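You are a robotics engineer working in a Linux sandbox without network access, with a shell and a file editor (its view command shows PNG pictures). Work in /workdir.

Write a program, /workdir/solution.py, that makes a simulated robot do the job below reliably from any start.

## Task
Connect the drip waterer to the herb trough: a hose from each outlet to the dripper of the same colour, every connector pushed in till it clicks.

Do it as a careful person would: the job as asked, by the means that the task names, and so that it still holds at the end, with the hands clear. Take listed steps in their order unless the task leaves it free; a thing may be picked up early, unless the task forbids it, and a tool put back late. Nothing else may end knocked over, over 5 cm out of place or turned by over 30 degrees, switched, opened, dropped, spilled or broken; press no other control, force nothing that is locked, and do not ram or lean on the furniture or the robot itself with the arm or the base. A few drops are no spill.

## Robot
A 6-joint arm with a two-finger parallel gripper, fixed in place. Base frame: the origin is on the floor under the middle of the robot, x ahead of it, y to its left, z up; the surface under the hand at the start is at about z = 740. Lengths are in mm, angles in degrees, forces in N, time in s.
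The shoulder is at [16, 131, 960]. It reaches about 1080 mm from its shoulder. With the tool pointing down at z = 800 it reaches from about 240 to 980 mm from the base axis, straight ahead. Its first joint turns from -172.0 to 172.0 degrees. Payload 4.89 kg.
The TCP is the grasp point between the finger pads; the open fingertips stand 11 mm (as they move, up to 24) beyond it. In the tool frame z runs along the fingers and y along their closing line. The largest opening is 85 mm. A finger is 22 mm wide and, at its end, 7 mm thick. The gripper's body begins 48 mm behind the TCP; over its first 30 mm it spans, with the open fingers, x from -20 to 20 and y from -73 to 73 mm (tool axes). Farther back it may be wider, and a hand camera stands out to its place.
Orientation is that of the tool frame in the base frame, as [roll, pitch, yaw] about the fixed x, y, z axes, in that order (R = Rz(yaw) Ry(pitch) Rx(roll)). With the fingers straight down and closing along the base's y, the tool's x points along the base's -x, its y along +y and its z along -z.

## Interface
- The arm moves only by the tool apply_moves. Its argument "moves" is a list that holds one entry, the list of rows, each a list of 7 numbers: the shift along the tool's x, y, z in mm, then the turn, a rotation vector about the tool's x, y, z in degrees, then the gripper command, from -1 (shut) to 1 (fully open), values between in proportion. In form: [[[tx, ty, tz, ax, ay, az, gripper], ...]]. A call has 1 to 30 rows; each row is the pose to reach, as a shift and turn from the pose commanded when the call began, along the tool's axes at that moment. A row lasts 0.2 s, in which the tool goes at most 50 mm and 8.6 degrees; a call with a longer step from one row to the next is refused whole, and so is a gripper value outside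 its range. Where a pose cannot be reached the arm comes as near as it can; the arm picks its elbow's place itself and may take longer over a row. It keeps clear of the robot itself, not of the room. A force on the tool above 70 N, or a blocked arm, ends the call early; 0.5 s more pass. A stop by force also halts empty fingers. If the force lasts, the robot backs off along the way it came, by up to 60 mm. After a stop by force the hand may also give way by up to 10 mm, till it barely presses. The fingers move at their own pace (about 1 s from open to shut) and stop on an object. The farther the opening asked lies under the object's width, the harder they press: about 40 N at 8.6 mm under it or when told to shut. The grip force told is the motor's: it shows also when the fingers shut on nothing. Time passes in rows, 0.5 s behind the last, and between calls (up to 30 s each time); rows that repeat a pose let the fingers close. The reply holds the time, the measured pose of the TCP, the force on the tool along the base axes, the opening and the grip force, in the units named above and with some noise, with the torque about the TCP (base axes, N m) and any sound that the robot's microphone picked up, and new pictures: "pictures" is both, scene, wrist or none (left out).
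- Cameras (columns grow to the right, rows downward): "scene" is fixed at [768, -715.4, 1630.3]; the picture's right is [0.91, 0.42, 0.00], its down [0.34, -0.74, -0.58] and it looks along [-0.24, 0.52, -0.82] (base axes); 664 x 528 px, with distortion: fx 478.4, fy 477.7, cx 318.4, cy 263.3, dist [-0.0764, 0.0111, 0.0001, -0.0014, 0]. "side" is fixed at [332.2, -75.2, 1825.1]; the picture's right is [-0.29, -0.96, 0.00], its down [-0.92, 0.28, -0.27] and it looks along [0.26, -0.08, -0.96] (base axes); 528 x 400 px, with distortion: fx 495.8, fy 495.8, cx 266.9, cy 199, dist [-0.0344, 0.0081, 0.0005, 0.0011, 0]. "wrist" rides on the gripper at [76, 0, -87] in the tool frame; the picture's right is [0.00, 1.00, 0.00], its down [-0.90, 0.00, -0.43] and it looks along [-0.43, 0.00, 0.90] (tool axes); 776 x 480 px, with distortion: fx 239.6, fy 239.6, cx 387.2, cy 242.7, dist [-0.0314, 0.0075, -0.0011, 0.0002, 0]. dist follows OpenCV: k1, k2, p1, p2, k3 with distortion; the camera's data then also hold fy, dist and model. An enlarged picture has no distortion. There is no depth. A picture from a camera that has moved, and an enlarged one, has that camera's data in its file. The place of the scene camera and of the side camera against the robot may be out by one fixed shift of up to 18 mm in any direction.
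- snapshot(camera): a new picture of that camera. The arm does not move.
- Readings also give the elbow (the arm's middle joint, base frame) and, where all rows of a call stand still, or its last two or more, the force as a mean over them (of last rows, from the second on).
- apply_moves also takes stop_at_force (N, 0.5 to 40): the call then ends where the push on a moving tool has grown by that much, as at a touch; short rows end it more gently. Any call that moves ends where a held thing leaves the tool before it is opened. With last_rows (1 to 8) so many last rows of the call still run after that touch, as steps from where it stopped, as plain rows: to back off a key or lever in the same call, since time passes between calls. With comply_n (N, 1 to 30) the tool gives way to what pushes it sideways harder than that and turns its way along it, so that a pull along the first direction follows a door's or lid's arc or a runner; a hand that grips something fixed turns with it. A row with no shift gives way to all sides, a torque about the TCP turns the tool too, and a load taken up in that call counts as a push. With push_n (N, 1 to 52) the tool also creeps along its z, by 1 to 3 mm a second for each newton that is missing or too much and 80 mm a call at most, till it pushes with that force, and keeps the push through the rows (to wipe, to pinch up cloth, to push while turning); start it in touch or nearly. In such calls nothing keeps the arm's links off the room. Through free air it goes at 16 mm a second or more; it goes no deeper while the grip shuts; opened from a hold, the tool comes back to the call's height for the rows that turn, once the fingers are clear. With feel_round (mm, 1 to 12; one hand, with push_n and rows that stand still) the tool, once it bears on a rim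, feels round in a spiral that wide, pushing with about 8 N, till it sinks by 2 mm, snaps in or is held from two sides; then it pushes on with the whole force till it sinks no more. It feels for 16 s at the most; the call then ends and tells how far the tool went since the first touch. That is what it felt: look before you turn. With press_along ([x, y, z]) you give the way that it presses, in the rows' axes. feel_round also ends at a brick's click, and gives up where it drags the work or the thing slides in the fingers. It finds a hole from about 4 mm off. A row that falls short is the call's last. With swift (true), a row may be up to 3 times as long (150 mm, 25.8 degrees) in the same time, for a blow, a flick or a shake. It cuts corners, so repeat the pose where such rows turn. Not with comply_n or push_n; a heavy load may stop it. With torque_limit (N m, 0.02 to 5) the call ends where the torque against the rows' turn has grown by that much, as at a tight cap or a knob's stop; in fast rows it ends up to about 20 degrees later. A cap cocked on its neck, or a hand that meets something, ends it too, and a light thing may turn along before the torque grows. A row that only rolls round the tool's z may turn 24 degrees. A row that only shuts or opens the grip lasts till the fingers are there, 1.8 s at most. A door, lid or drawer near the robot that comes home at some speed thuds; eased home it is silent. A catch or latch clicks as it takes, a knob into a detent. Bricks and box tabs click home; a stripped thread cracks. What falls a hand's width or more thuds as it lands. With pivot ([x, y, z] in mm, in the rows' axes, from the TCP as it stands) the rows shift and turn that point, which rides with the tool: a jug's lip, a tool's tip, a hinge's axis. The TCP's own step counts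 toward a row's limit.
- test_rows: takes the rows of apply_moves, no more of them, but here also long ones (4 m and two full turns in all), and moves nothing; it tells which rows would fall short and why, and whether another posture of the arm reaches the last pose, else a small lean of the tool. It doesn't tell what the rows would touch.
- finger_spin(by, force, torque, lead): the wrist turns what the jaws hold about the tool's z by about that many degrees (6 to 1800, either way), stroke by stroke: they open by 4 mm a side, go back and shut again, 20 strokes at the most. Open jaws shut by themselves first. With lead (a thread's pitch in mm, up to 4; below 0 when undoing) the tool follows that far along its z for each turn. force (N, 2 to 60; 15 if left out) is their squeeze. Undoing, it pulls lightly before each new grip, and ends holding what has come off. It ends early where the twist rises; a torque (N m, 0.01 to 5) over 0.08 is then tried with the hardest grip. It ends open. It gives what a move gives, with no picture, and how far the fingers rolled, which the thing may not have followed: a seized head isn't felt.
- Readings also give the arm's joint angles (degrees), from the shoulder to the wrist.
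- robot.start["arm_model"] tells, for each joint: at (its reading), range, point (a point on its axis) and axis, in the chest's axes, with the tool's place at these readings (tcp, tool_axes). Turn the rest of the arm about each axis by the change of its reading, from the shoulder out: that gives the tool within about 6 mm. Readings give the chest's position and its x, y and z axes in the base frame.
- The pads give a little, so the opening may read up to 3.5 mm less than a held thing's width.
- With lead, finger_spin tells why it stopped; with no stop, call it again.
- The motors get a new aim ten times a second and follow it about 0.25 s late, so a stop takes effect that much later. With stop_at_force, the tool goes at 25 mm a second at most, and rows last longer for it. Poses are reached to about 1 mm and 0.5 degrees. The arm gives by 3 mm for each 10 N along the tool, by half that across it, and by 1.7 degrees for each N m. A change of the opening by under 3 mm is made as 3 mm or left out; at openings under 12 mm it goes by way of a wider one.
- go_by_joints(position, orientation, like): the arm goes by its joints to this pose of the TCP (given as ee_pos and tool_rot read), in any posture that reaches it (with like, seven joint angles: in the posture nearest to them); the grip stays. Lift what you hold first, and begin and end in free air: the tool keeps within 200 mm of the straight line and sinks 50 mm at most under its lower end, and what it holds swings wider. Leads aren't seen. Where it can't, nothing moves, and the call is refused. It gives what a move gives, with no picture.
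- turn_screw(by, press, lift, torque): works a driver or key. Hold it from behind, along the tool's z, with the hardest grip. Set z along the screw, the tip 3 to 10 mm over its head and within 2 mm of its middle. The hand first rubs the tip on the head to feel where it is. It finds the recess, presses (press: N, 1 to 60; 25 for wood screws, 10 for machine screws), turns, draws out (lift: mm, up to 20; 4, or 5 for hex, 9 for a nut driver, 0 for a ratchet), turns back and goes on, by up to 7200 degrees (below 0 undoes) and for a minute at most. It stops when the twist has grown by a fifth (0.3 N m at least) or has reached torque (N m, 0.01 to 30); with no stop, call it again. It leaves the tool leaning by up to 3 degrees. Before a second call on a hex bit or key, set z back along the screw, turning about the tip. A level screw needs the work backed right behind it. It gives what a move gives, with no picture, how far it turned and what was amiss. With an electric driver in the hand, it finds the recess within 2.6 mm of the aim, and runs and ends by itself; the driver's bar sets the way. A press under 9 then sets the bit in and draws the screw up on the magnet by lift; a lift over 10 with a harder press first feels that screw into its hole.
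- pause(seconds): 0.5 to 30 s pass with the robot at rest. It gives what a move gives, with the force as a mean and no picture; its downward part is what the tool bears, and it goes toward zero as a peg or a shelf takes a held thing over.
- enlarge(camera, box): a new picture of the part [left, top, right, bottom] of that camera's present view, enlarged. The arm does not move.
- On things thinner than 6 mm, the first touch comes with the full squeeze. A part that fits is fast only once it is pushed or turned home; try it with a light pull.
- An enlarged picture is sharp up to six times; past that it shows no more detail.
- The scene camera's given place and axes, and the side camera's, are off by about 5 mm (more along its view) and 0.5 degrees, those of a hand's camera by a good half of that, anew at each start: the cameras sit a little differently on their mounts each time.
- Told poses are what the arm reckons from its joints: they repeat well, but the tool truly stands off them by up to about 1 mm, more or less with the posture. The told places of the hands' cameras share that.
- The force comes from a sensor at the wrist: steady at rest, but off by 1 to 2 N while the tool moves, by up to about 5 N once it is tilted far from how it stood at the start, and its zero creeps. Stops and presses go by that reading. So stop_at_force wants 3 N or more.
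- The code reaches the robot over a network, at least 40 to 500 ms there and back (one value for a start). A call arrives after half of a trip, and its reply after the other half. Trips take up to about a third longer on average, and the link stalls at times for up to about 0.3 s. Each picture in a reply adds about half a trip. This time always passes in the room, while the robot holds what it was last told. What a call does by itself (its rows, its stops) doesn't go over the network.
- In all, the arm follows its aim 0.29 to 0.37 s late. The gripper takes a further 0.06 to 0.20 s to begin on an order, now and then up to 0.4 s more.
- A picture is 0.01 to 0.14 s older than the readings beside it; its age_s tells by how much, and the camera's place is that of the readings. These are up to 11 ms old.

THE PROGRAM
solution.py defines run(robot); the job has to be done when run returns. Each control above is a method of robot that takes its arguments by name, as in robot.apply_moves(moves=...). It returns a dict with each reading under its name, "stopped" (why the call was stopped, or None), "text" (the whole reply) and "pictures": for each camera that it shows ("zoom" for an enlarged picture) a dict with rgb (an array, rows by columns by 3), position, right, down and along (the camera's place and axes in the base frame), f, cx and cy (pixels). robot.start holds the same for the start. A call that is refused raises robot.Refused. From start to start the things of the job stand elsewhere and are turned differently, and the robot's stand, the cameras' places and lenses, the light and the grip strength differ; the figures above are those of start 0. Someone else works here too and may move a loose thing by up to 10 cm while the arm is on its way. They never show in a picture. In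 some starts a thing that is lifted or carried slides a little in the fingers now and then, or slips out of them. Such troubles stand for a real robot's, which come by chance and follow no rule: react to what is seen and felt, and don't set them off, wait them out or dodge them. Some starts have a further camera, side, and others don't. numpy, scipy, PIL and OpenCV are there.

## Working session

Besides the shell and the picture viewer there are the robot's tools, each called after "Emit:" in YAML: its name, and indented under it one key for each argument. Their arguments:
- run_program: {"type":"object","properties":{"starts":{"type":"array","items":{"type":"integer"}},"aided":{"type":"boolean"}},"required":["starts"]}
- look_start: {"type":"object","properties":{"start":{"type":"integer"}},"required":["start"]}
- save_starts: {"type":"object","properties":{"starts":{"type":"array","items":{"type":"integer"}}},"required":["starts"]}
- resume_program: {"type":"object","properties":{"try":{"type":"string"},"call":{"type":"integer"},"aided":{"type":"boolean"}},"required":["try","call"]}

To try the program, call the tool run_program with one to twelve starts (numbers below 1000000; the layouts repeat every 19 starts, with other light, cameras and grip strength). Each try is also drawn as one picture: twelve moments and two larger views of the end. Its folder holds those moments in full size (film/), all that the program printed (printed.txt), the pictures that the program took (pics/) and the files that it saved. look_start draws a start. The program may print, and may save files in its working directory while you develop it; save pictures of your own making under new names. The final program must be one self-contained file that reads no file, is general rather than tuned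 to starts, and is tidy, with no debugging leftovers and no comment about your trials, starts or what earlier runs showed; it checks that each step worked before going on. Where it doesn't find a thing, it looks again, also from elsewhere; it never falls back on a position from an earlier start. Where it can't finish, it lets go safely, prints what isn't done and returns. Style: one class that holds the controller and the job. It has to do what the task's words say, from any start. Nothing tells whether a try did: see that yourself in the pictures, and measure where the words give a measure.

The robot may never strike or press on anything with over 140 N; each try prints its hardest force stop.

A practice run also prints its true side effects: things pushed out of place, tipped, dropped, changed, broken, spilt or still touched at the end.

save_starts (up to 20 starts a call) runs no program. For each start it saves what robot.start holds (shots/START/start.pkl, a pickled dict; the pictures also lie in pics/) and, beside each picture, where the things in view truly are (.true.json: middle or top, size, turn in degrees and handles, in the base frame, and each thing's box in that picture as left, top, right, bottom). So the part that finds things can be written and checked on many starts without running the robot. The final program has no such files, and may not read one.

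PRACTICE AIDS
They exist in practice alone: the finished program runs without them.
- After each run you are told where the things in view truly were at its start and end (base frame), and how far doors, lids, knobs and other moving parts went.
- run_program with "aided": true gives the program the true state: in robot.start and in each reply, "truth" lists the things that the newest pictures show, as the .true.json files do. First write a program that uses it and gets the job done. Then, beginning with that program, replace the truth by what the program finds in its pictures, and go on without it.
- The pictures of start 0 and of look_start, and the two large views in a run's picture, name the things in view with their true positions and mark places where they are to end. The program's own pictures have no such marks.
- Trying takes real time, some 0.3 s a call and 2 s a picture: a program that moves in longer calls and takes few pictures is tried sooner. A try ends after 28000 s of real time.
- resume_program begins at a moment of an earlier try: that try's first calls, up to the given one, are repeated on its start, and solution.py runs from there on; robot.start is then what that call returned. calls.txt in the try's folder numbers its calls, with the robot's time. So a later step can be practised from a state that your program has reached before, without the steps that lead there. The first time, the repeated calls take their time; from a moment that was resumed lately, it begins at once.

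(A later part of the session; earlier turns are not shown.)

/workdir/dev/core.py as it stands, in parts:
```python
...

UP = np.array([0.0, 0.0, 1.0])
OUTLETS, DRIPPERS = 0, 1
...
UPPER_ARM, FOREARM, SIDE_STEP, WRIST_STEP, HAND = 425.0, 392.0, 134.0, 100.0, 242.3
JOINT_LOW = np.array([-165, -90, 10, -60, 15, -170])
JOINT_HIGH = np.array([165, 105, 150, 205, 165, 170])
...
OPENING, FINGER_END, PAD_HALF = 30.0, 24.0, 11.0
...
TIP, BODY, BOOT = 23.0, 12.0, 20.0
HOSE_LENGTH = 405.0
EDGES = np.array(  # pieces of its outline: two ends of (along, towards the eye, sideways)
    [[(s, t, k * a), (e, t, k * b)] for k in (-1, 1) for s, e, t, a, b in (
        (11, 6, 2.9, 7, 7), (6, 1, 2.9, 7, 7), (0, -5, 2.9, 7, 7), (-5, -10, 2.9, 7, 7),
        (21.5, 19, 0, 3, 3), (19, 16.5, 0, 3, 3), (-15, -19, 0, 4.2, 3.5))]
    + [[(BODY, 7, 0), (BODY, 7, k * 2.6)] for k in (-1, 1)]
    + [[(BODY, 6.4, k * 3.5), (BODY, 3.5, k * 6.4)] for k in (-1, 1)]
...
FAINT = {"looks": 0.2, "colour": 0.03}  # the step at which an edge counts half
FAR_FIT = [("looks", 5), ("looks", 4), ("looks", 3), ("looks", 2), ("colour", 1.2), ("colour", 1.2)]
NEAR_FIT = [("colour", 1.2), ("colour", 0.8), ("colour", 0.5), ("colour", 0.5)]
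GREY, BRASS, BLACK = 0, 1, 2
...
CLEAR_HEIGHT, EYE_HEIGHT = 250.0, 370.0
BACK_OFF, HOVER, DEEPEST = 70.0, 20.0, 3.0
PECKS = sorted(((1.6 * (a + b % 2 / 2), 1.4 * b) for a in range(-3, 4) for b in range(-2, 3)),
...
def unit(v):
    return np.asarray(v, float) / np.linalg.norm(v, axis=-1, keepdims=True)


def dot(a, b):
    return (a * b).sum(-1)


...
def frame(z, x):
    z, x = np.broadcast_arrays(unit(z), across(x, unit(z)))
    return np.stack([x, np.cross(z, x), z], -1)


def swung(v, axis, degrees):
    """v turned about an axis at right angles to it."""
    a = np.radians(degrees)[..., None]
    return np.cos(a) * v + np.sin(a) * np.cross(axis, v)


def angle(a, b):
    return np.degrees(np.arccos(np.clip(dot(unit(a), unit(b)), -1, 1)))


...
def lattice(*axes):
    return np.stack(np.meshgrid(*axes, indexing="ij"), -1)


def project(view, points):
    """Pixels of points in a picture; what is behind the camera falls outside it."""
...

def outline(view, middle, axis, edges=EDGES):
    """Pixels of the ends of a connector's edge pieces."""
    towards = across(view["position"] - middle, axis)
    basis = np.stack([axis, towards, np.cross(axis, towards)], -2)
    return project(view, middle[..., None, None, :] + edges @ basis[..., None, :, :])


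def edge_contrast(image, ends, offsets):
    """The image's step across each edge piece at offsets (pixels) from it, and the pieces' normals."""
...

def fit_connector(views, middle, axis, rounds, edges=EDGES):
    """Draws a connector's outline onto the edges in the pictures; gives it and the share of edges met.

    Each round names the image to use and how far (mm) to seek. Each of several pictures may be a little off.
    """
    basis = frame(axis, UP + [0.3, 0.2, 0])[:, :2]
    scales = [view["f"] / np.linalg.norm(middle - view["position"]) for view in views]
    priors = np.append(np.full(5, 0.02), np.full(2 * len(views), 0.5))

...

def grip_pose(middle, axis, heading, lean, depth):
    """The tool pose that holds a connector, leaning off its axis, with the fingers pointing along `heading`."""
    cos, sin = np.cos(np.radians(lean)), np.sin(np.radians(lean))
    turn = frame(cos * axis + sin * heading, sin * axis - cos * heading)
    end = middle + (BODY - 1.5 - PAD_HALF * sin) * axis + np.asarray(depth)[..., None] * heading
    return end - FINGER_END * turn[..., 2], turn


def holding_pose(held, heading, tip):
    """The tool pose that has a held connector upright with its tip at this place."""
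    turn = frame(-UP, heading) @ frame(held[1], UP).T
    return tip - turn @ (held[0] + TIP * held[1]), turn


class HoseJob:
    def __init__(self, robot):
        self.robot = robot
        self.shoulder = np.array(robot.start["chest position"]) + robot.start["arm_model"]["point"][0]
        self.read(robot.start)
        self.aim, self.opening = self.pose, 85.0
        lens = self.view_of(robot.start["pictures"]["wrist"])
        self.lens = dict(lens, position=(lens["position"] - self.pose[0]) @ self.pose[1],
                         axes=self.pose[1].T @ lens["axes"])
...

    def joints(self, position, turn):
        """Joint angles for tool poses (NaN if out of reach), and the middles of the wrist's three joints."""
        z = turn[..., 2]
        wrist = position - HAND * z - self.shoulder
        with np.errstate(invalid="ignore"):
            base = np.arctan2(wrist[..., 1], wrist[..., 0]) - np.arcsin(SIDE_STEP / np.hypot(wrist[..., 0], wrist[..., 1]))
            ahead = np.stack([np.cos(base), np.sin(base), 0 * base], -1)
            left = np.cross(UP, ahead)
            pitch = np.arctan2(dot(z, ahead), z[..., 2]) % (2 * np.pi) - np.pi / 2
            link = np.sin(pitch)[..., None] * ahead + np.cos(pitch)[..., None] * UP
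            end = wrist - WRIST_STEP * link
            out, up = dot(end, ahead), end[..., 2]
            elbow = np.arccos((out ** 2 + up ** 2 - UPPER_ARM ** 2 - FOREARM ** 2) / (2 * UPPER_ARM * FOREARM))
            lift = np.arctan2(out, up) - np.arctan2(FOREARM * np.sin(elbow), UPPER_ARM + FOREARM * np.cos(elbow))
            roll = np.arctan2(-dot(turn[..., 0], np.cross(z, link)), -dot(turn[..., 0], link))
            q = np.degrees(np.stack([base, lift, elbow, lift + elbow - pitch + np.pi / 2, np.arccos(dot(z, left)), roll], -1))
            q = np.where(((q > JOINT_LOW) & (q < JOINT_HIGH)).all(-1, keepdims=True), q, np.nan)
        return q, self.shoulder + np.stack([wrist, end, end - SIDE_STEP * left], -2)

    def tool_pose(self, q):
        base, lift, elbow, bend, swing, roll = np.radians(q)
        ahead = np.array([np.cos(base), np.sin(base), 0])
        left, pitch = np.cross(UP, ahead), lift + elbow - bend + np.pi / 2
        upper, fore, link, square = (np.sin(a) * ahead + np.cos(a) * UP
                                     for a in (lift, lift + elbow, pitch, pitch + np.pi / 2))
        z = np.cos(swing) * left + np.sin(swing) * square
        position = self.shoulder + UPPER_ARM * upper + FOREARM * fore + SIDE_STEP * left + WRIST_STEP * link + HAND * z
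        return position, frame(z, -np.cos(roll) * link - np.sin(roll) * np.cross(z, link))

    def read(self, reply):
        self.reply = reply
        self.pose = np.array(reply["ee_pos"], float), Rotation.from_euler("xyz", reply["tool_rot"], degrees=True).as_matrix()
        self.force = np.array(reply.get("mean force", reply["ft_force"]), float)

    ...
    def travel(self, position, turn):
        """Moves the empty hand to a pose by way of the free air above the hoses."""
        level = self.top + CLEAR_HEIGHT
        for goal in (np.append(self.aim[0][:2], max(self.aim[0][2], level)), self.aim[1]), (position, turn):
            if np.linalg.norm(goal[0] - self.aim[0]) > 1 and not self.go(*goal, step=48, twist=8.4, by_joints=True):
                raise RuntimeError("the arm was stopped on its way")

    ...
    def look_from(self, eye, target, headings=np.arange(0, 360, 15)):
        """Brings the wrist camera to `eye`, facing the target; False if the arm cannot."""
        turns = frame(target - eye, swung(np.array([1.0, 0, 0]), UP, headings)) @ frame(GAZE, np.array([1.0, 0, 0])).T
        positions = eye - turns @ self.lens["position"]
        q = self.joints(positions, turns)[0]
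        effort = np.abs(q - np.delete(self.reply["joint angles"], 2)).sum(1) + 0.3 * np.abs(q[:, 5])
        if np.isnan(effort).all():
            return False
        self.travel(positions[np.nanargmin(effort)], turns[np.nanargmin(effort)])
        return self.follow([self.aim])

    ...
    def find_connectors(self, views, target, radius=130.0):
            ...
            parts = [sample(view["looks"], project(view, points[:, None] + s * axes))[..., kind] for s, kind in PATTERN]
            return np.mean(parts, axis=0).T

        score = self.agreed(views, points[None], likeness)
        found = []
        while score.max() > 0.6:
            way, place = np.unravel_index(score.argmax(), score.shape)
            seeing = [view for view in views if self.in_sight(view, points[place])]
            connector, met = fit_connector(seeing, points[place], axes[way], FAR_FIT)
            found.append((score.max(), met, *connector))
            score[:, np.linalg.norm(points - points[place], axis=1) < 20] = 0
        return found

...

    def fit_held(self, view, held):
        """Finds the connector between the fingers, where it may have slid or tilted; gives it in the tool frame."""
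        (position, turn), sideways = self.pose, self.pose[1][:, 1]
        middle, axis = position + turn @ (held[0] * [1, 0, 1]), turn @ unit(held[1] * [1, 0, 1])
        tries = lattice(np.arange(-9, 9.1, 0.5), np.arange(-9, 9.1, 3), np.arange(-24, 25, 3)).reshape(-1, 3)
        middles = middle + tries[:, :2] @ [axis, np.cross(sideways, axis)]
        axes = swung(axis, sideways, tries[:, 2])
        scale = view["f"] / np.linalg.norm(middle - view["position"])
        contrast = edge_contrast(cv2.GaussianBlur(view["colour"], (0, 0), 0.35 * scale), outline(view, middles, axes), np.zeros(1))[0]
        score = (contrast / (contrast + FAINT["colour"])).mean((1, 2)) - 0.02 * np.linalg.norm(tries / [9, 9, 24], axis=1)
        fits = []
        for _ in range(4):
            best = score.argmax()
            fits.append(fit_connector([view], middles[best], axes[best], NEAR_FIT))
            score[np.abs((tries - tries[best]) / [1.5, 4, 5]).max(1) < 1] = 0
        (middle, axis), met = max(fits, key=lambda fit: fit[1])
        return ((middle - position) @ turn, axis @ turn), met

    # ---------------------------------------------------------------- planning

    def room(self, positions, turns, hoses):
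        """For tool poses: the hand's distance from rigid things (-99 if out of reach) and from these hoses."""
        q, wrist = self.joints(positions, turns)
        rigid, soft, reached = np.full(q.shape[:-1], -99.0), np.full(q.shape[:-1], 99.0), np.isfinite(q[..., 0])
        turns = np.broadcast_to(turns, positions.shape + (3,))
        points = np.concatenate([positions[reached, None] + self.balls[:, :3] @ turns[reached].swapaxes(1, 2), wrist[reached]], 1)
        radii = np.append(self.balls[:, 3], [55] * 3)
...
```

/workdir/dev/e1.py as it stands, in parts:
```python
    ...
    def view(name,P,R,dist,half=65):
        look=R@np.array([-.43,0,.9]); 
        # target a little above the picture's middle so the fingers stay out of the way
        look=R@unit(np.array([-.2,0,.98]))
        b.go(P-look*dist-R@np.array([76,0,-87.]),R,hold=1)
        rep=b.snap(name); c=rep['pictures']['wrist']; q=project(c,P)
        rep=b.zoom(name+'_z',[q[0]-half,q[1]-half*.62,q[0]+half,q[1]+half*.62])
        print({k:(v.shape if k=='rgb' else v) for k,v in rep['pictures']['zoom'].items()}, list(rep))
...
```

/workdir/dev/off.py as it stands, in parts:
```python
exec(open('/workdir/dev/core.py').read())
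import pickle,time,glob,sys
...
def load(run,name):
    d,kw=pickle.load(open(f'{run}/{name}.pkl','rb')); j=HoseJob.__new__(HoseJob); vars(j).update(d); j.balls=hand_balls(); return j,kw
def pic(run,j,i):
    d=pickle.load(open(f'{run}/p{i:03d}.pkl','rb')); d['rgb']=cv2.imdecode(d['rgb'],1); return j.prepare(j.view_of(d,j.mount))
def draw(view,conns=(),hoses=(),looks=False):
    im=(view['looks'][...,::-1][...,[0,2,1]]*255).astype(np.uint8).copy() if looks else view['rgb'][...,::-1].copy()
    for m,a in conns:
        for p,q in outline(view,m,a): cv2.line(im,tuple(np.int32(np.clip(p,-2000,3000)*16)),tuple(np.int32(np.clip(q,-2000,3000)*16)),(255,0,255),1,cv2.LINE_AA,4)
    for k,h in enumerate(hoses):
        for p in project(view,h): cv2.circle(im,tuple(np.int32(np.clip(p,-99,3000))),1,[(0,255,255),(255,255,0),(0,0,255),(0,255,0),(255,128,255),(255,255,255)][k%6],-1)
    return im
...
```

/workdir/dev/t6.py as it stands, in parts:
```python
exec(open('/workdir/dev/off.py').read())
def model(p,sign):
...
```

View /tmp/m.png

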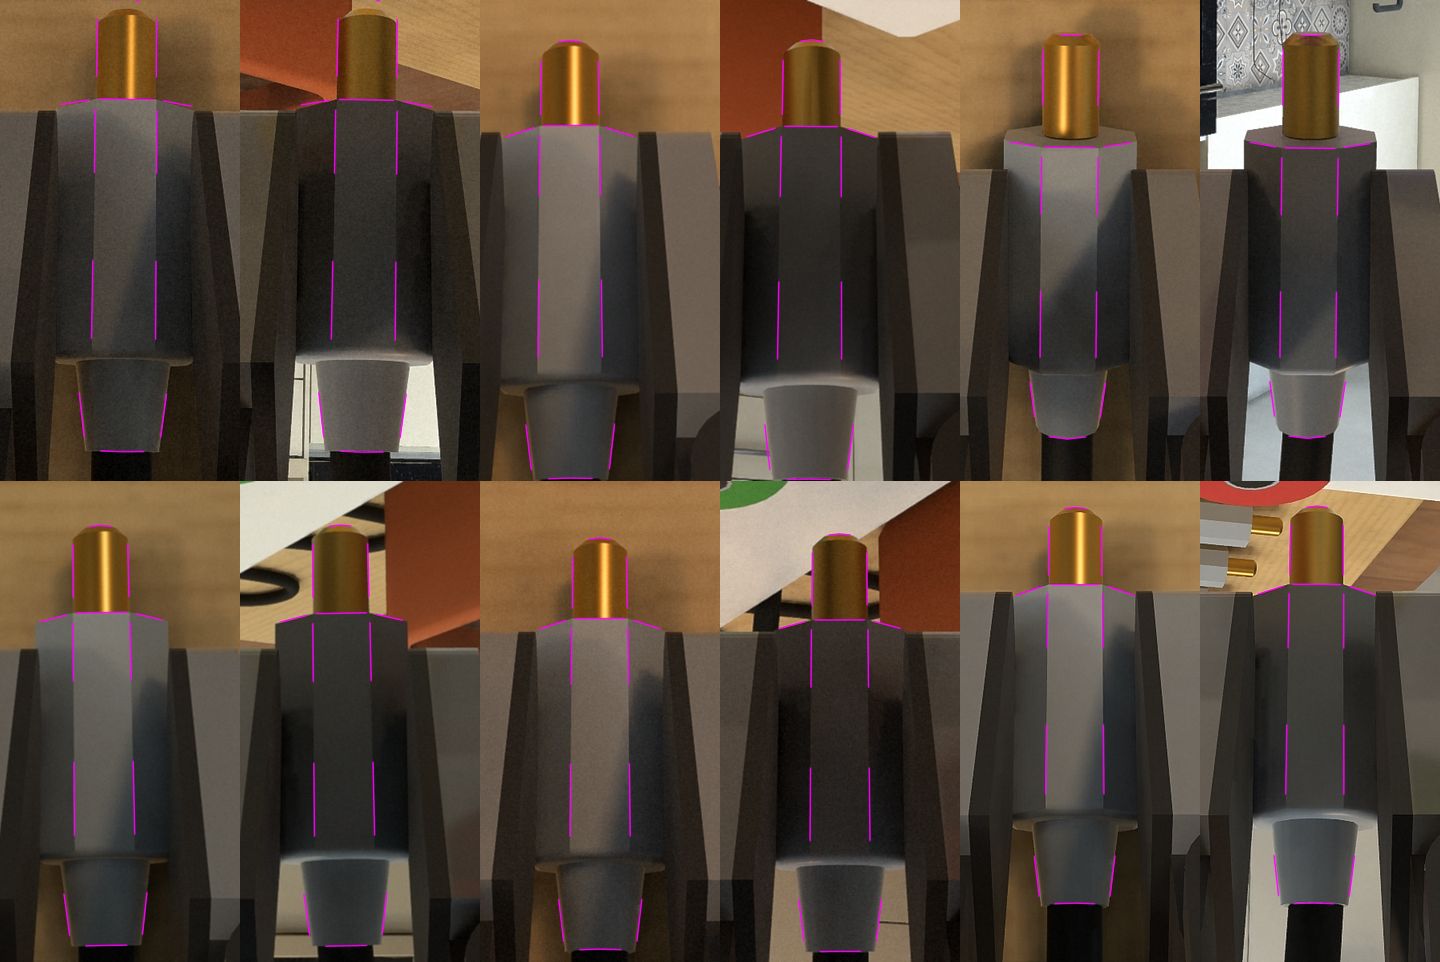

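```bash
cd /workdir; python3 - <<'E'
s=open('dev/core.py').read()
a=s.index('EDGES = np.array('); b=s.index('FAINT =')
s=s[:a]+'''FAR_EDGES = [  # straight pieces of one half of its outline: two ends of (along, towards the eye, sideways)
    ((11, 2.9, 7), (6, 2.9, 7)), ((6, 2.9, 7), (1, 2.9, 7)), ((0, 2.9, 7), (-5, 2.9, 7)), ((-5, 2.9, 7), (-10, 2.9, 7)),
    ((21.5, 0, 3), (19, 0, 3)), ((19, 0, 3), (16.5, 0, 3)), ((-15, 0, 4.2), (-19, 0, 3.5)),
    ((12, 7, 0), (12, 7, 2.6)), ((12, 6.4, 3.5), (12, 3.5, 6.4)), ((-12, 7, 0), (-12, 7, 2.6)), ((23, 2, 0), (23, 2, 1))]
HELD_EDGES = [  # the same for what shows between the fingers; the last piece is the end of the tip
    ((21.5, 0, 3), (18.5, 0, 3)), ((18.5, 0, 3), (15.5, 0, 3)), ((11, 7, 2.9), (5, 7, 2.9)), ((-3, 7, 2.9), (-10, 7, 2.9)),
    ((-15, 0, 4.15), (-19, 0, 3.6)), ((12, 7, 0), (12, 7, 2.6)), ((12, 6.4, 3.5), (12, 3.5, 6.4)),
    ((-20, 3.5, 0), (-20, 2.9, 2)), ((21.8, 2.9, 0.8), (21.8, 1.8, 2.4)), ((22, 0, 2.85), (22.9, 0, 2.1)), ((23, 2, 0), (23, 1.6, 1.2))]
'''+s[b:]
s=s.replace('NEAR_FIT = [("colour", 1.2), ("colour", 0.8), ("colour", 0.5), ("colour", 0.5)]','HELD_FIT = [("colour", 0.8), ("colour", 0.5), ("colour", 0.3), ("colour", 0.3)]')
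s=s.replace('def outline(view, middle, axis, edges=EDGES):','def outline(view, middle, axis, edges):')
s=s.replace('''    return project(view, middle[..., None, None, :] + edges @ basis[..., None, :, :])''','''    both_halves = np.concatenate([edges, np.multiply(edges, [1, 1, -1])])
    return project(view, middle[..., None, None, :] + both_halves @ basis[..., None, :, :])''')
s=s.replace('def fit_connector(views, middle, axis, rounds, edges=EDGES):','def fit_connector(views, middle, axis, edges, rounds):')
s=s.replace('fit_connector(seeing, points[place], axes[way], FAR_FIT)','fit_connector(seeing, points[place], axes[way], FAR_EDGES, FAR_FIT)')
a=s.index('    def fit_held('); b=s.index('    # ---------------------------------------------------------------- planning')
s=s[:a]+'''    def fit_held(self, view, held):
        """Finds the connector between the fingers, where it may have slid or tilted; gives it in the tool frame."""
        (position, turn), sideways = self.pose, self.pose[1][:, 1]
        middle, axis = position + turn @ (held[0] * [1, 0, 1]), turn @ unit(held[1] * [1, 0, 1])
        edges = np.array(HELD_EDGES)
        edges[-1, :, 1] *= np.sign((middle + TIP * axis - view["position"]) @ axis)
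        scale = view["f"] / np.linalg.norm(middle - view["position"])
        image = cv2.GaussianBlur(view["colour"], (0, 0), 0.3 * scale)
        tries = lattice(np.arange(-9, 9.1, 0.5), np.arange(-8, 8.1, 2), np.arange(-24, 25, 3), [-0.7, 0, 0.7]).reshape(-1, 4)
        middles = middle + tries[:, [0, 1, 3]] @ [axis, np.cross(sideways, axis), sideways]
        axes = swung(axis, sideways, tries[:, 2])

        def strength(image, middle, axis):
            contrast = edge_contrast(image, outline(view, middle, axis, edges), np.zeros(1))[0]
            return (contrast / (contrast + FAINT["colour"])).mean((-1, -2))

        score, fits = strength(image, middles, axes) - 0.02 * np.linalg.norm(tries / [9, 9, 24, 9], axis=1), []
        for _ in range(8):
            best = score.argmax()
            fits.append(fit_connector([view], middles[best], axes[best], edges, HELD_FIT))
            score[np.abs((tries - tries[best]) / [1.2, 3, 4, 9]).max(1) < 1] = 0
        (middle, axis), met = max(fits, key=lambda fit: strength(view["colour"], *fit[0]))
        return ((middle - position) @ turn, axis @ turn), met

'''+s[b:]
open('dev/core.py','w').write(s)
s=open('dev/off.py').read()
s=s.replace('outline(view,m,a)','outline(view,m,a,FAR_EDGES)')
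open('dev/off.py','w').write(s)
E
cat > dev/t7.py <<'E'
exec(open('/workdir/dev/off.py').read())
for s in (0,1,2,3,6,10,12,13,15,16,18):
  for name in ('h0','h1'):
    run=f'runs/008_start{s}'; j,kw=load(run,name); v=pic(run,j,kw['pic']); held=kw['held']
    tr=min((t for t in v['truth'] if t['name']=='hose connector'),key=lambda t:np.linalg.norm(t['centre']-j.pose[0]))
    p,R=j.pose; t=time.time(); got,met=j.fit_held(v,held)
    off=(held[0]+np.array([3,0,-4.]),swung(held[1],np.array([0,1.,0]),np.array(10.))); g2,met2=j.fit_held(v,off)
    m2,a2=p+R@got[0],R@got[1]
    print(s,name,'lean %.0f'%angle(held[1],Z),'met %.2f %.2f'%(met,met2),'tip-guess',got[0]+23*got[1]-held[0]-23*held[1],'other',g2[0]+23*g2[1]-got[0]-23*got[1],'tilt %.1f'%angle(a2,-Z),tr['tilt'],'c-truth',(m2+1.5*a2-tr['centre']),'%.1fs'%(time.time()-t), 'crop',project(v,m2+23*a2)[1].round(),project(v,m2-20*a2)[1].round())
E
python3 dev/t7.py
```

```text
0 h0 lean 45 met 1.00 1.00 tip-guess [-1.2  0.4 -0.5] other [0. 0. 0.] tilt 90.9 90 c-truth [-0.4  1.   1.2] 1.9s crop 13.0 451.0
0 h1 lean 45 met 0.95 0.91 tip-guess [-3.4  0.9 -1.6] other [-0.  0.  0.] tilt 1.4 1 c-truth [-1.6  0.3  1.6] 1.9s crop 14.0 451.0
1 h0 lean 40 met 0.95 0.95 tip-guess [ 0.1 -0.4 -1. ] other [-0. -0. -0.] tilt 90.5 90 c-truth [0.4 0.4 1.5] 1.4s crop 46.0 480.0
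1 h1 lean 40 met 0.91 0.91 tip-guess [-1.5 -0.1 -1.7] other [-0.  0.  0.] tilt 2.1 1 c-truth [-0.5 -0.1  2.1] 1.7s crop 45.0 480.0
2 h0 lean 70 met 0.77 0.86 tip-guess [-1.   0.1  2.5] other [ 1.1 -0.  -1.5] tilt 88.1 90 c-truth [ 0.9 -0.4 -0. ] 1.5s crop 36.0 426.0
2 h1 lean 70 met 1.00 0.95 tip-guess [-0.7 -0.1  1.6] other [ 0.   0.  -0.1] tilt 0.7 1 c-truth [-0.2  0.   1.1] 1.6s crop 33.0 424.0
3 h0 lean 45 met 0.95 0.95 tip-guess [ 0.2 -0.9 -0.4] other [ 0.  0. -0.] tilt 90.1 90 c-truth [ 0.8 -1.4  1.7] 2.0s crop 49.0 464.0
3 h1 lean 45 met 0.82 0.82 tip-guess [-1.4 -0.7 -0.1] other [-0.  0.  0.] tilt 0.7 1 c-truth [ 0.4 -0.8  2. ] 1.9s crop 49.0 464.0
6 h0 lean 40 met 1.00 1.00 tip-guess [ 0.1 -0.1 -1.1] other [ 0. -0.  0.] tilt 90.6 90 c-truth [ 1.1 -0.8  2.3] 2.1s crop 62.0 471.0
6 h1 lean 40 met 0.91 0.95 tip-guess [-0.6  0.8 -1.6] other [0. 0. 0.] tilt 3.9 3 c-truth [1.2 0.2 1.5] 2.0s crop 57.0 470.0
10 h0 lean 40 met 0.95 1.00 tip-guess [ 0.5  0.4 -0.4] other [ 0.  0. -0.] tilt 90.7 90 c-truth [0.1 0.6 1.3] 1.6s crop 32.0 425.0
10 h1 lean 40 met 0.91 0.91 tip-guess [-1.3  0.1 -0. ] other [ 0. -0. -0.] tilt 2.2 1 c-truth [-0.2  1.1  0.8] 1.7s crop 29.0 424.0
12 h0 lean 40 met 0.95 1.00 tip-guess [ 0.4 -0.  -1.8] other [ 0.1  0.  -0. ] tilt 90.3 90 c-truth [ 0.4 -0.1  1.6] 1.8s crop 33.0 440.0
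12 h1 lean 40 met 0.95 1.00 tip-guess [-0.   0.7 -2.4] other [ 0.  -0.  -0.1] tilt 1.9 1 c-truth [ 0.5 -0.5  1.7] 1.8s crop 31.0 439.0
13 h0 lean 75 met 0.91 0.91 tip-guess [ 0.1  0.3 -2.4] other [ 0.   0.  -0.1] tilt 92.4 90 c-truth [ 0.6 -0.4 -1. ] 1.4s crop 59.0 464.0
13 h1 lean 75 met 0.82 0.77 tip-guess [ 0.   0.2 -2.4] other [-0.1 -0.   0.1] tilt 2.8 0 c-truth [-0.1  0.7  0.9] 1.9s crop 58.0 464.0
15 h0 lean 40 met 0.91 0.86 tip-guess [-2.1 -0.3  2.3] other [-0.1  0.   0. ] tilt 92.9 90 c-truth [-2.6 -0.4 -2.3] 2.1s crop 78.0 481.0
15 h1 lean 40 met 0.86 0.82 tip-guess [-4.6 -0.6  1.8] other [ 0.  0. -0.] tilt 3.8 1 c-truth [ 2.8 -2.8 -0.8] 1.9s crop 78.0 481.0
16 h0 lean 50 met 0.95 0.95 tip-guess [ 0.5 -2.  -1.6] other [ 0.  0. -0.] tilt 90.7 90 c-truth [-0.2 -1.   1.9] 1.8s crop 17.0 443.0
16 h1 lean 50 met 1.00 1.00 tip-guess [ 0.  -1.9 -2.5] other [ 0.  0. -0.] tilt 4.1 4 c-truth [-0.6 -0.4  1.1] 1.9s crop 13.0 442.0
18 h0 lean 40 met 1.00 0.95 tip-guess [ 0.5  0.4 -1. ] other [0. 0. 0.] tilt 90.5 90 c-truth [0.6 0.6 1.4] 2.0s crop 29.0 431.0
18 h1 lean 40 met 1.00 0.91 tip-guess [-1.   0.1 -1. ] other [0. 0. 0.] tilt 1.8 1 c-truth [-0.1  0.7  1.7] 2.0s crop 28.0 432.0
```

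```bash
cd /workdir; cat > dev/t7.py <<'E'
exec(open('/workdir/dev/off.py').read())
D=[]
for s in (0,1,2,3,6,10,12,16,18):
    run=f'runs/008_start{s}'; j,kw=load(run,'h0'); v=pic(run,j,kw['pic']); got,met=j.fit_held(v,kw['held']); p,R=j.pose
    D.append((v,p+R@got[0],R@got[1]))
for cs,sl in ((21.8,22),(21.9,22.05),(22,22.1),(22.1,22.2)):
    out=[]
    for v,m,a in D:
        E=np.array(HELD_EDGES); E[-1,:,1]*=np.sign((m+23*a-v['position'])@a); E[-3,:,0]=cs; E[-2]=[(sl,0,2.9),(22.9,0,2.1)]
        (m2,a2),met=fit_connector([v],m,a,E,HELD_FIT); out.append((angle(a2,-Z)-90,met))
    print(cs,np.array(out)[:,0],np.array(out)[:,1].mean())
E
python3 dev/t7.py
```

```text
21.8 [ 0.7  0.3 -1.8 -0.   0.6  0.6  0.3  0.6  0.5] 0.9444444444444444
21.9 [ 0.6  0.3 -1.1  0.   0.3  0.5  0.2  0.5  0.3] 0.9646464646464646
22 [ 0.4  0.1 -1.3 -0.2  0.2  0.3  0.1  0.4  0.2] 0.9747474747474748
22.1 [ 0.3 -0.1 -1.6 -0.3  0.1  0.2  0.   0.2  0.2] 0.9646464646464646
```

```bash
cd /workdir; sed -i 's/((21.8, 2.9, 0.8), (21.8, 1.8, 2.4)), ((22, 0, 2.85), (22.9, 0, 2.1))/((22, 2.9, 0.8), (22, 1.8, 2.4)), ((22.1, 0, 2.9), (22.9, 0, 2.1))/' dev/core.py; grep -h -i "short\|meet\|its end" runs/00[678]_*/log.txt | cut -c1-330; cat > dev/t8.py <<'E'
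exec(open('/workdir/dev/off.py').read())
for run in sorted(glob.glob('runs/008_*')):
    fs=sorted(glob.glob(run+'/p*.pkl')); seen={}
    for f in fs:
        d=pickle.load(open(f,'rb'))
        for t in d.get('truth') or []:
            if 'hose' not in t['name']: seen.setdefault(t['name'],set()).add(tuple(t['centre']))
    print(run,seen)
E
python3 dev/t8.py | cut -c1-250; python3 -c "
import pickle;d=pickle.load(open('/workdir/shots/7/start.pkl','rb'));print(d['arm_model']); print([k for k in d])"
```

```text
   #42 t55.5 p [ 352.2  334.3 1118.9] F [0.2, 1.3, -0.1] w 85.1 q [ 40 -19   0 120 128 106 138] ["out of reach, approached as far as the arm can: row 10 (row 10: the arm would meet the robot's body; short by 10.0 mm and 1.0 degrees)"]
   #42 t52.5 p [ 259.9  355.7 1147. ] F [-0.2, 0.1, 0.1] w 85.2 q [ 52 -16   0 107  99 108  35] ["out of reach, approached as far as the arm can: row 8 (row 8: the arm would meet the robot's body; short by 22.0 mm and 3.0 degrees)"]
   #42 t65.8 p [  72.1  459.3 1094.6] F [-0.7, 1.4, -2.8] w 85.3 q [  87  -10    0  118  127  121 -148] ["out of reach, approached as far as the arm can: row 9 (row 9: the arm would meet the robot's body; short by 23.0 mm and 2.0 degrees)"]
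   #46 t76.9 p [ 296.9  620.3 1057.1] F [1.4, -1.6, 3.6] w 29.9 q [ 57  63   0   4  25  89 -13] ['out of reach, approached as far as the arm can: row 23 (row 23: joint 3 at its end (1 is at the shoulder); short by 10.0 mm and 8.0 degrees)']
runs/008_start0 {'drip waterer': {(552.0, -243.0, 792.0)}, 'herb trough': {(737.0, -238.0, 822.0)}}
runs/008_start1 {'drip waterer': {(419.0, -405.0, 792.0), (418.0, -404.0, 792.0)}, 'herb trough': {(546.0, -538.0, 822.0), (546.0, -539.0, 822.0)}}
runs/008_start10 {'herb trough': {(713.0, -161.0, 822.0)}, 'drip waterer': {(528.0, -165.0, 792.0)}}
runs/008_start12 {'herb trough': {(749.0, 99.0, 822.0)}, 'drip waterer': {(564.0, 96.0, 792.0)}}
runs/008_start13 {'herb trough': {(871.0, -223.0, 822.0)}, 'drip waterer': {(687.0, -237.0, 792.0)}}
runs/008_start14 {'herb trough': {(709.0, 408.0, 822.0)}, 'drip waterer': {(579.0, 276.0, 792.0)}}
runs/008_start15 {'herb trough': {(789.0, -206.0, 822.0)}, 'drip waterer': {(604.0, -195.0, 792.0)}}
runs/008_start16 {'herb trough': {(638.0, -471.0, 822.0)}, 'drip waterer': {(500.0, -348.0, 792.0)}}
runs/008_start18 {'herb trough': {(734.0, 118.0, 822.0)}, 'drip waterer': {(549.0, 109.0, 792.0)}}
runs/008_start2 {'drip waterer': {(324.0, -651.0, 792.0)}, 'herb trough': {(446.0, -790.0, 822.0)}}
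runs/008_start3 {'drip waterer': {(471.0, -329.0, 792.0)}, 'herb trough': {(606.0, -456.0, 822.0)}}
runs/008_start6 {'herb trough': {(724.0, -33.0, 822.0)}, 'drip waterer': {(539.0, -41.0, 792.0)}}
{'at': [-21.33, 4.54, 0.0, 101.17, 105.77, 89.94, -21.25], 'range': [[-170.0, 170.0], [-95.0, 112.0], [0.0, 0.0], [2.0, 164.0], [-66.0, 273.0], [-170.0, 170.0], [-175.0, 175.0]], 'point': [[60.0, 0.0, 0.0], [110.2, 128.5, 0.0], [110.2, 128.5, 0.0], [93.9, -5.7, 423.7], [445.4, -143.0, 317.5], [491.6, -24.7, 317.5], [584.9, -61.0, 217.6]], 'axis': [[0.0, 0.0, 1.0], [0.3638, 0.9315, 0.0], [0.0, 0.0, 0.0], [0.3638, 0.9315, 0.0], [-0.3638, -0.9315, 0.0], [-0.9315, 0.3638, -0.001], [0.0013, 0.0006, -1.0]], 'slides': [False, False, False, False, False, False, False], 'tcp': [585.1, -60.9, 75.6], 'tool_axes': [[-1.0, 0.0015, -0.0013], [0.0015, 1.0, 0.0006], [0.0013, 0.0006, -1.0]]}
['stopped', 'text', 'time', 'ee_pos', 'tool_rot', 'ft_force', 'torque', 'width', 'finger_force', 'joint angles', 'elbow', 'chest position', 'chest axes', 'pictures', 'arm_model']
```

```bash
cd /workdir; grep -h "heard" runs/00*/log.txt runs/00*/printed.txt | sed 's/.*heard/heard/' | sort | uniq -c; sed -n '/inserted/,$p' runs/008_start15/log.txt | cut -c1-150 | head -12; grep -h "^B \|^variant" runs/008_*/log.txt | cut -c1-100
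```

```text
     15 heard: snap']
inserted True
   #65 t119.4 p [756.  -54.  860.4] F [-1.43, -0.58, 0.87] w 13.7 q [-10  36   0 110 184 104  18] []
   #66 t120.9 p [756.1 -54.  860.4] F [-1.97, -0.88, -2.48] w 13.7 q [-10  36   0 110 184 104  18] []
   #67 t122.4 p [756.2 -54.1 860.5] F [-2.94, -0.52, -6.32] w 13.7 q [-11  36   0 110 183 104  18] []
   #68 t123.9 p [756.2 -54.  861.2] F [-3.98, 0.0, -9.43] w 13.7 q [-11  35   0 110 183 104  18] []
   #69 t125.4 p [756.5 -53.8 863.2] F [-4.44, -0.07, -9.41] w 13.7 q [-11  35   0 110 182 104  18] []
   #70 t126.9 p [756.3 -53.7 863.1] F [-6.16, 0.29, 0.27] w 13.7 q [-10  35   0 110 183 104  18] []
   #71 t128.2 p [756.4 -53.8 863.2] F [-4.8, 0.0, -5.0] w 13.7 q [-10  35   0 110 183 104  18] []
   #72 t130.8 p [756.5 -53.8 863.2] F [-2.39, -1.11, -1.0] w 29.7 q [-10  35   0 110 183 104  18] []
   #73 t132.8 p [718.  -29.  915.9] F [-1.4, -1.9, -0.8] w 29.7 q [ -9  26   0 115 178 105  19] []
hose 408 [[160.0, 140.0, 870.0], [174.0, 149.0, 912.0], [201.0, 180.0, 937.0], [231.0, 216.0, 945.0], [263.0, 250.0, 944.0], [254.0, 266.0, 907.0], [2
B 0.6 0.77 [  8.1 288.8 821.1] [-99.   5. -12.] 83.0
variant (204, 0, 40, 45, 1)
variant (244, 0, 40, 45, 1)
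B 0.68 0.95 [ 58.1  31.6 773.1] [-20.  33. -92.] 23.0
variant (244, 0, 40, 105, -1)
B 0.74 0.72 [ 41.2 111.9 772.8] [-38.   9. -92.] 23.0
variant (204, 0, 40, 105, -1)
variant (-261, 0, -80, 60, 0)
variant (404, 1, 140, -90, 0)
variant (364, 1, 140, -90, 0)
B 0.6 0.77 [  8.1 288.8 821.1] [-99.   5. -12.] 83.0
variant (404, 1, 140, 45, 0)
B 0.84 0.81 [216.6 195.7 772. ] [-35.  29. -89.] 27.0
variant (364, 1, 140, 45, 0)
B 0.68 0.74 [154.9 324.1 774.4] [ 11.  29. -95.] 18.0
variant (-221, 0, -80, 60, 0)
B 0.74 0.74 [  63.  -113.6  774.4] [-24.  -2. -97.] 14.0
variant (204, 0, 40, -60, 0)
variant (244, 0, 40, -60, 0)
```

```bash
cd /workdir; cp dev/core.py dev/core_v1.py; python3 - <<'E'
s=open('dev/core.py').read()
def cut(a,b,new):
    global s
    i=s.index(a); k=s.index(b,i); s=s[:i]+new+s[k:]
s=s.replace('JOINT_LOW = np.array([-165, -90, 10,','JOINT_LOW = np.array([-165, -6, 12,')
s=s.replace('BACK_OFF, HOVER, DEEPEST = 70.0, 20.0, 3.0','''HOVER, DEEPEST, SET_BACK = 20.0, 3.0, 3.5
LEANS, ROUNDS, BACK_OFFS = np.arange(30, 81, 5), np.arange(0, 360, 15), (70, 170)''')
cut('def grip_pose(','def holding_pose(','''def grip_pose(middle, axis, heading, lean, depth):
    """The tool pose that holds a connector, leaning off its axis, with the fingers pointing along `heading`."""
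    cos, sin = np.cos(np.radians(lean))[..., None], np.sin(np.radians(lean))[..., None]
    turn = frame(cos * axis + sin * heading, sin * axis - cos * heading)
    end = middle + (BODY - SET_BACK - PAD_HALF * sin) * axis + np.asarray(depth)[..., None] * heading
    return end - FINGER_END * turn[..., 2], turn


''')
s=s.replace('class HoseJob:','''class Trouble(Exception):
    """A step that did not work out."""


class HoseJob:''').replace('RuntimeError','Trouble')
cut('    def joints(','    def read(','''    def joints(self, position, turn):
        """Joint angles for tool poses (NaN if there are none), and points along the wrist and forearm."""
        z = turn[..., 2]
        wrist = position - HAND * z - self.shoulder
        with np.errstate(invalid="ignore"):
            base = np.arctan2(wrist[..., 1], wrist[..., 0]) - np.arcsin(SIDE_STEP / np.hypot(wrist[..., 0], wrist[..., 1]))
            ahead = swung(EAST, UP, np.degrees(base))
            left = np.cross(UP, ahead)
            pitch = np.degrees(np.arctan2(dot(z, ahead), z[..., 2])) % 360 - 90
            link = swung(UP, left, pitch)
            end = wrist - WRIST_STEP * link - SIDE_STEP * left
            elbow = np.arccos((dot(end, end) - UPPER_ARM ** 2 - FOREARM ** 2) / (2 * UPPER_ARM * FOREARM))
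            lift = np.arctan2(dot(end, ahead), end[..., 2]) - np.arctan2(FOREARM * np.sin(elbow), UPPER_ARM + FOREARM * np.cos(elbow))
            roll = np.arctan2(-dot(turn[..., 0], np.cross(z, link)), -dot(turn[..., 0], link))
            base, lift, elbow, roll = np.degrees([base, lift, elbow, roll])
            q = np.stack([base, lift, elbow, lift + elbow - pitch + 90, angle(z, left), roll], -1)
        fore = swung(UP, left, lift + elbow)
        return q, self.shoulder + np.stack([wrist, end + SIDE_STEP * left, end, end - 100 * fore, end - 200 * fore], -2)

    def reaches(self, position, turn):
        q = self.joints(position, turn)[0]
        return ((q > JOINT_LOW) & (q < JOINT_HIGH)).all(-1)

    def tool_pose(self, q):
        base, lift, elbow, bend, swing, roll = np.moveaxis(q, -1, 0)
        left, pitch = swung(EAST, UP, base + 90), lift + elbow - bend + 90
        upper, fore, link = (swung(UP, left, degrees) for degrees in (lift, lift + elbow, pitch))
        z = swung(left, -link, swing)
        position = self.shoulder + UPPER_ARM * upper + FOREARM * fore + SIDE_STEP * left + WRIST_STEP * link + HAND * z
        return position, frame(z, -swung(link, z, roll))

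''')
s=s.replace('UP = np.array([0.0, 0.0, 1.0])','EAST, UP = np.array([1.0, 0.0, 0.0]), np.array([0.0, 0.0, 1.0])').replace('np.array([1.0, 0, 0])','EAST')
open('dev/core.py','w').write(s)
E
cat > dev/t8.py <<'E'
exec(open('/workdir/dev/core_v1.py').read()); Old=HoseJob
exec(open('/workdir/dev/off.py').read())
j,kw=load('runs/008_start3','sv1'); o=Old.__new__(Old); o.shoulder=j.shoulder
q=np.array([[20,30,90,120,70,40],[-50,10,120,180,130,-100.]])
P,R=j.tool_pose(q); print(P,[o.tool_pose(x)[0] for x in q],np.abs(R-[o.tool_pose(x)[1] for x in q]).max()); print(j.joints(P,R)[0]); print(j.joints(P,R)[1][0],o.joints(P,R)[1][0])
E
python3 dev/t8.py
```

```text
[[ 598.5  426.6  904.2]
 [ 416.5 -458.9 1083.7]] [array([598.5, 426.6, 904.2]), array([ 416.5, -458.9, 1083.7])] 4.440892098500626e-16
[[  20.   30.   90.  120.   70.   40.]
 [ -50.   10.  120.  180.  130. -100.]]
[[ 626.8  348.7 1131.9]
 [ 532.9  314.5 1131.9]
 [ 578.7  188.6 1131.9]
 [ 497.3  159.  1181.9]
 [ 415.9  129.3 1231.9]] [[ 626.8  348.7 1131.9]
 [ 532.9  314.5 1131.9]
 [ 578.7  188.6 1131.9]]
```

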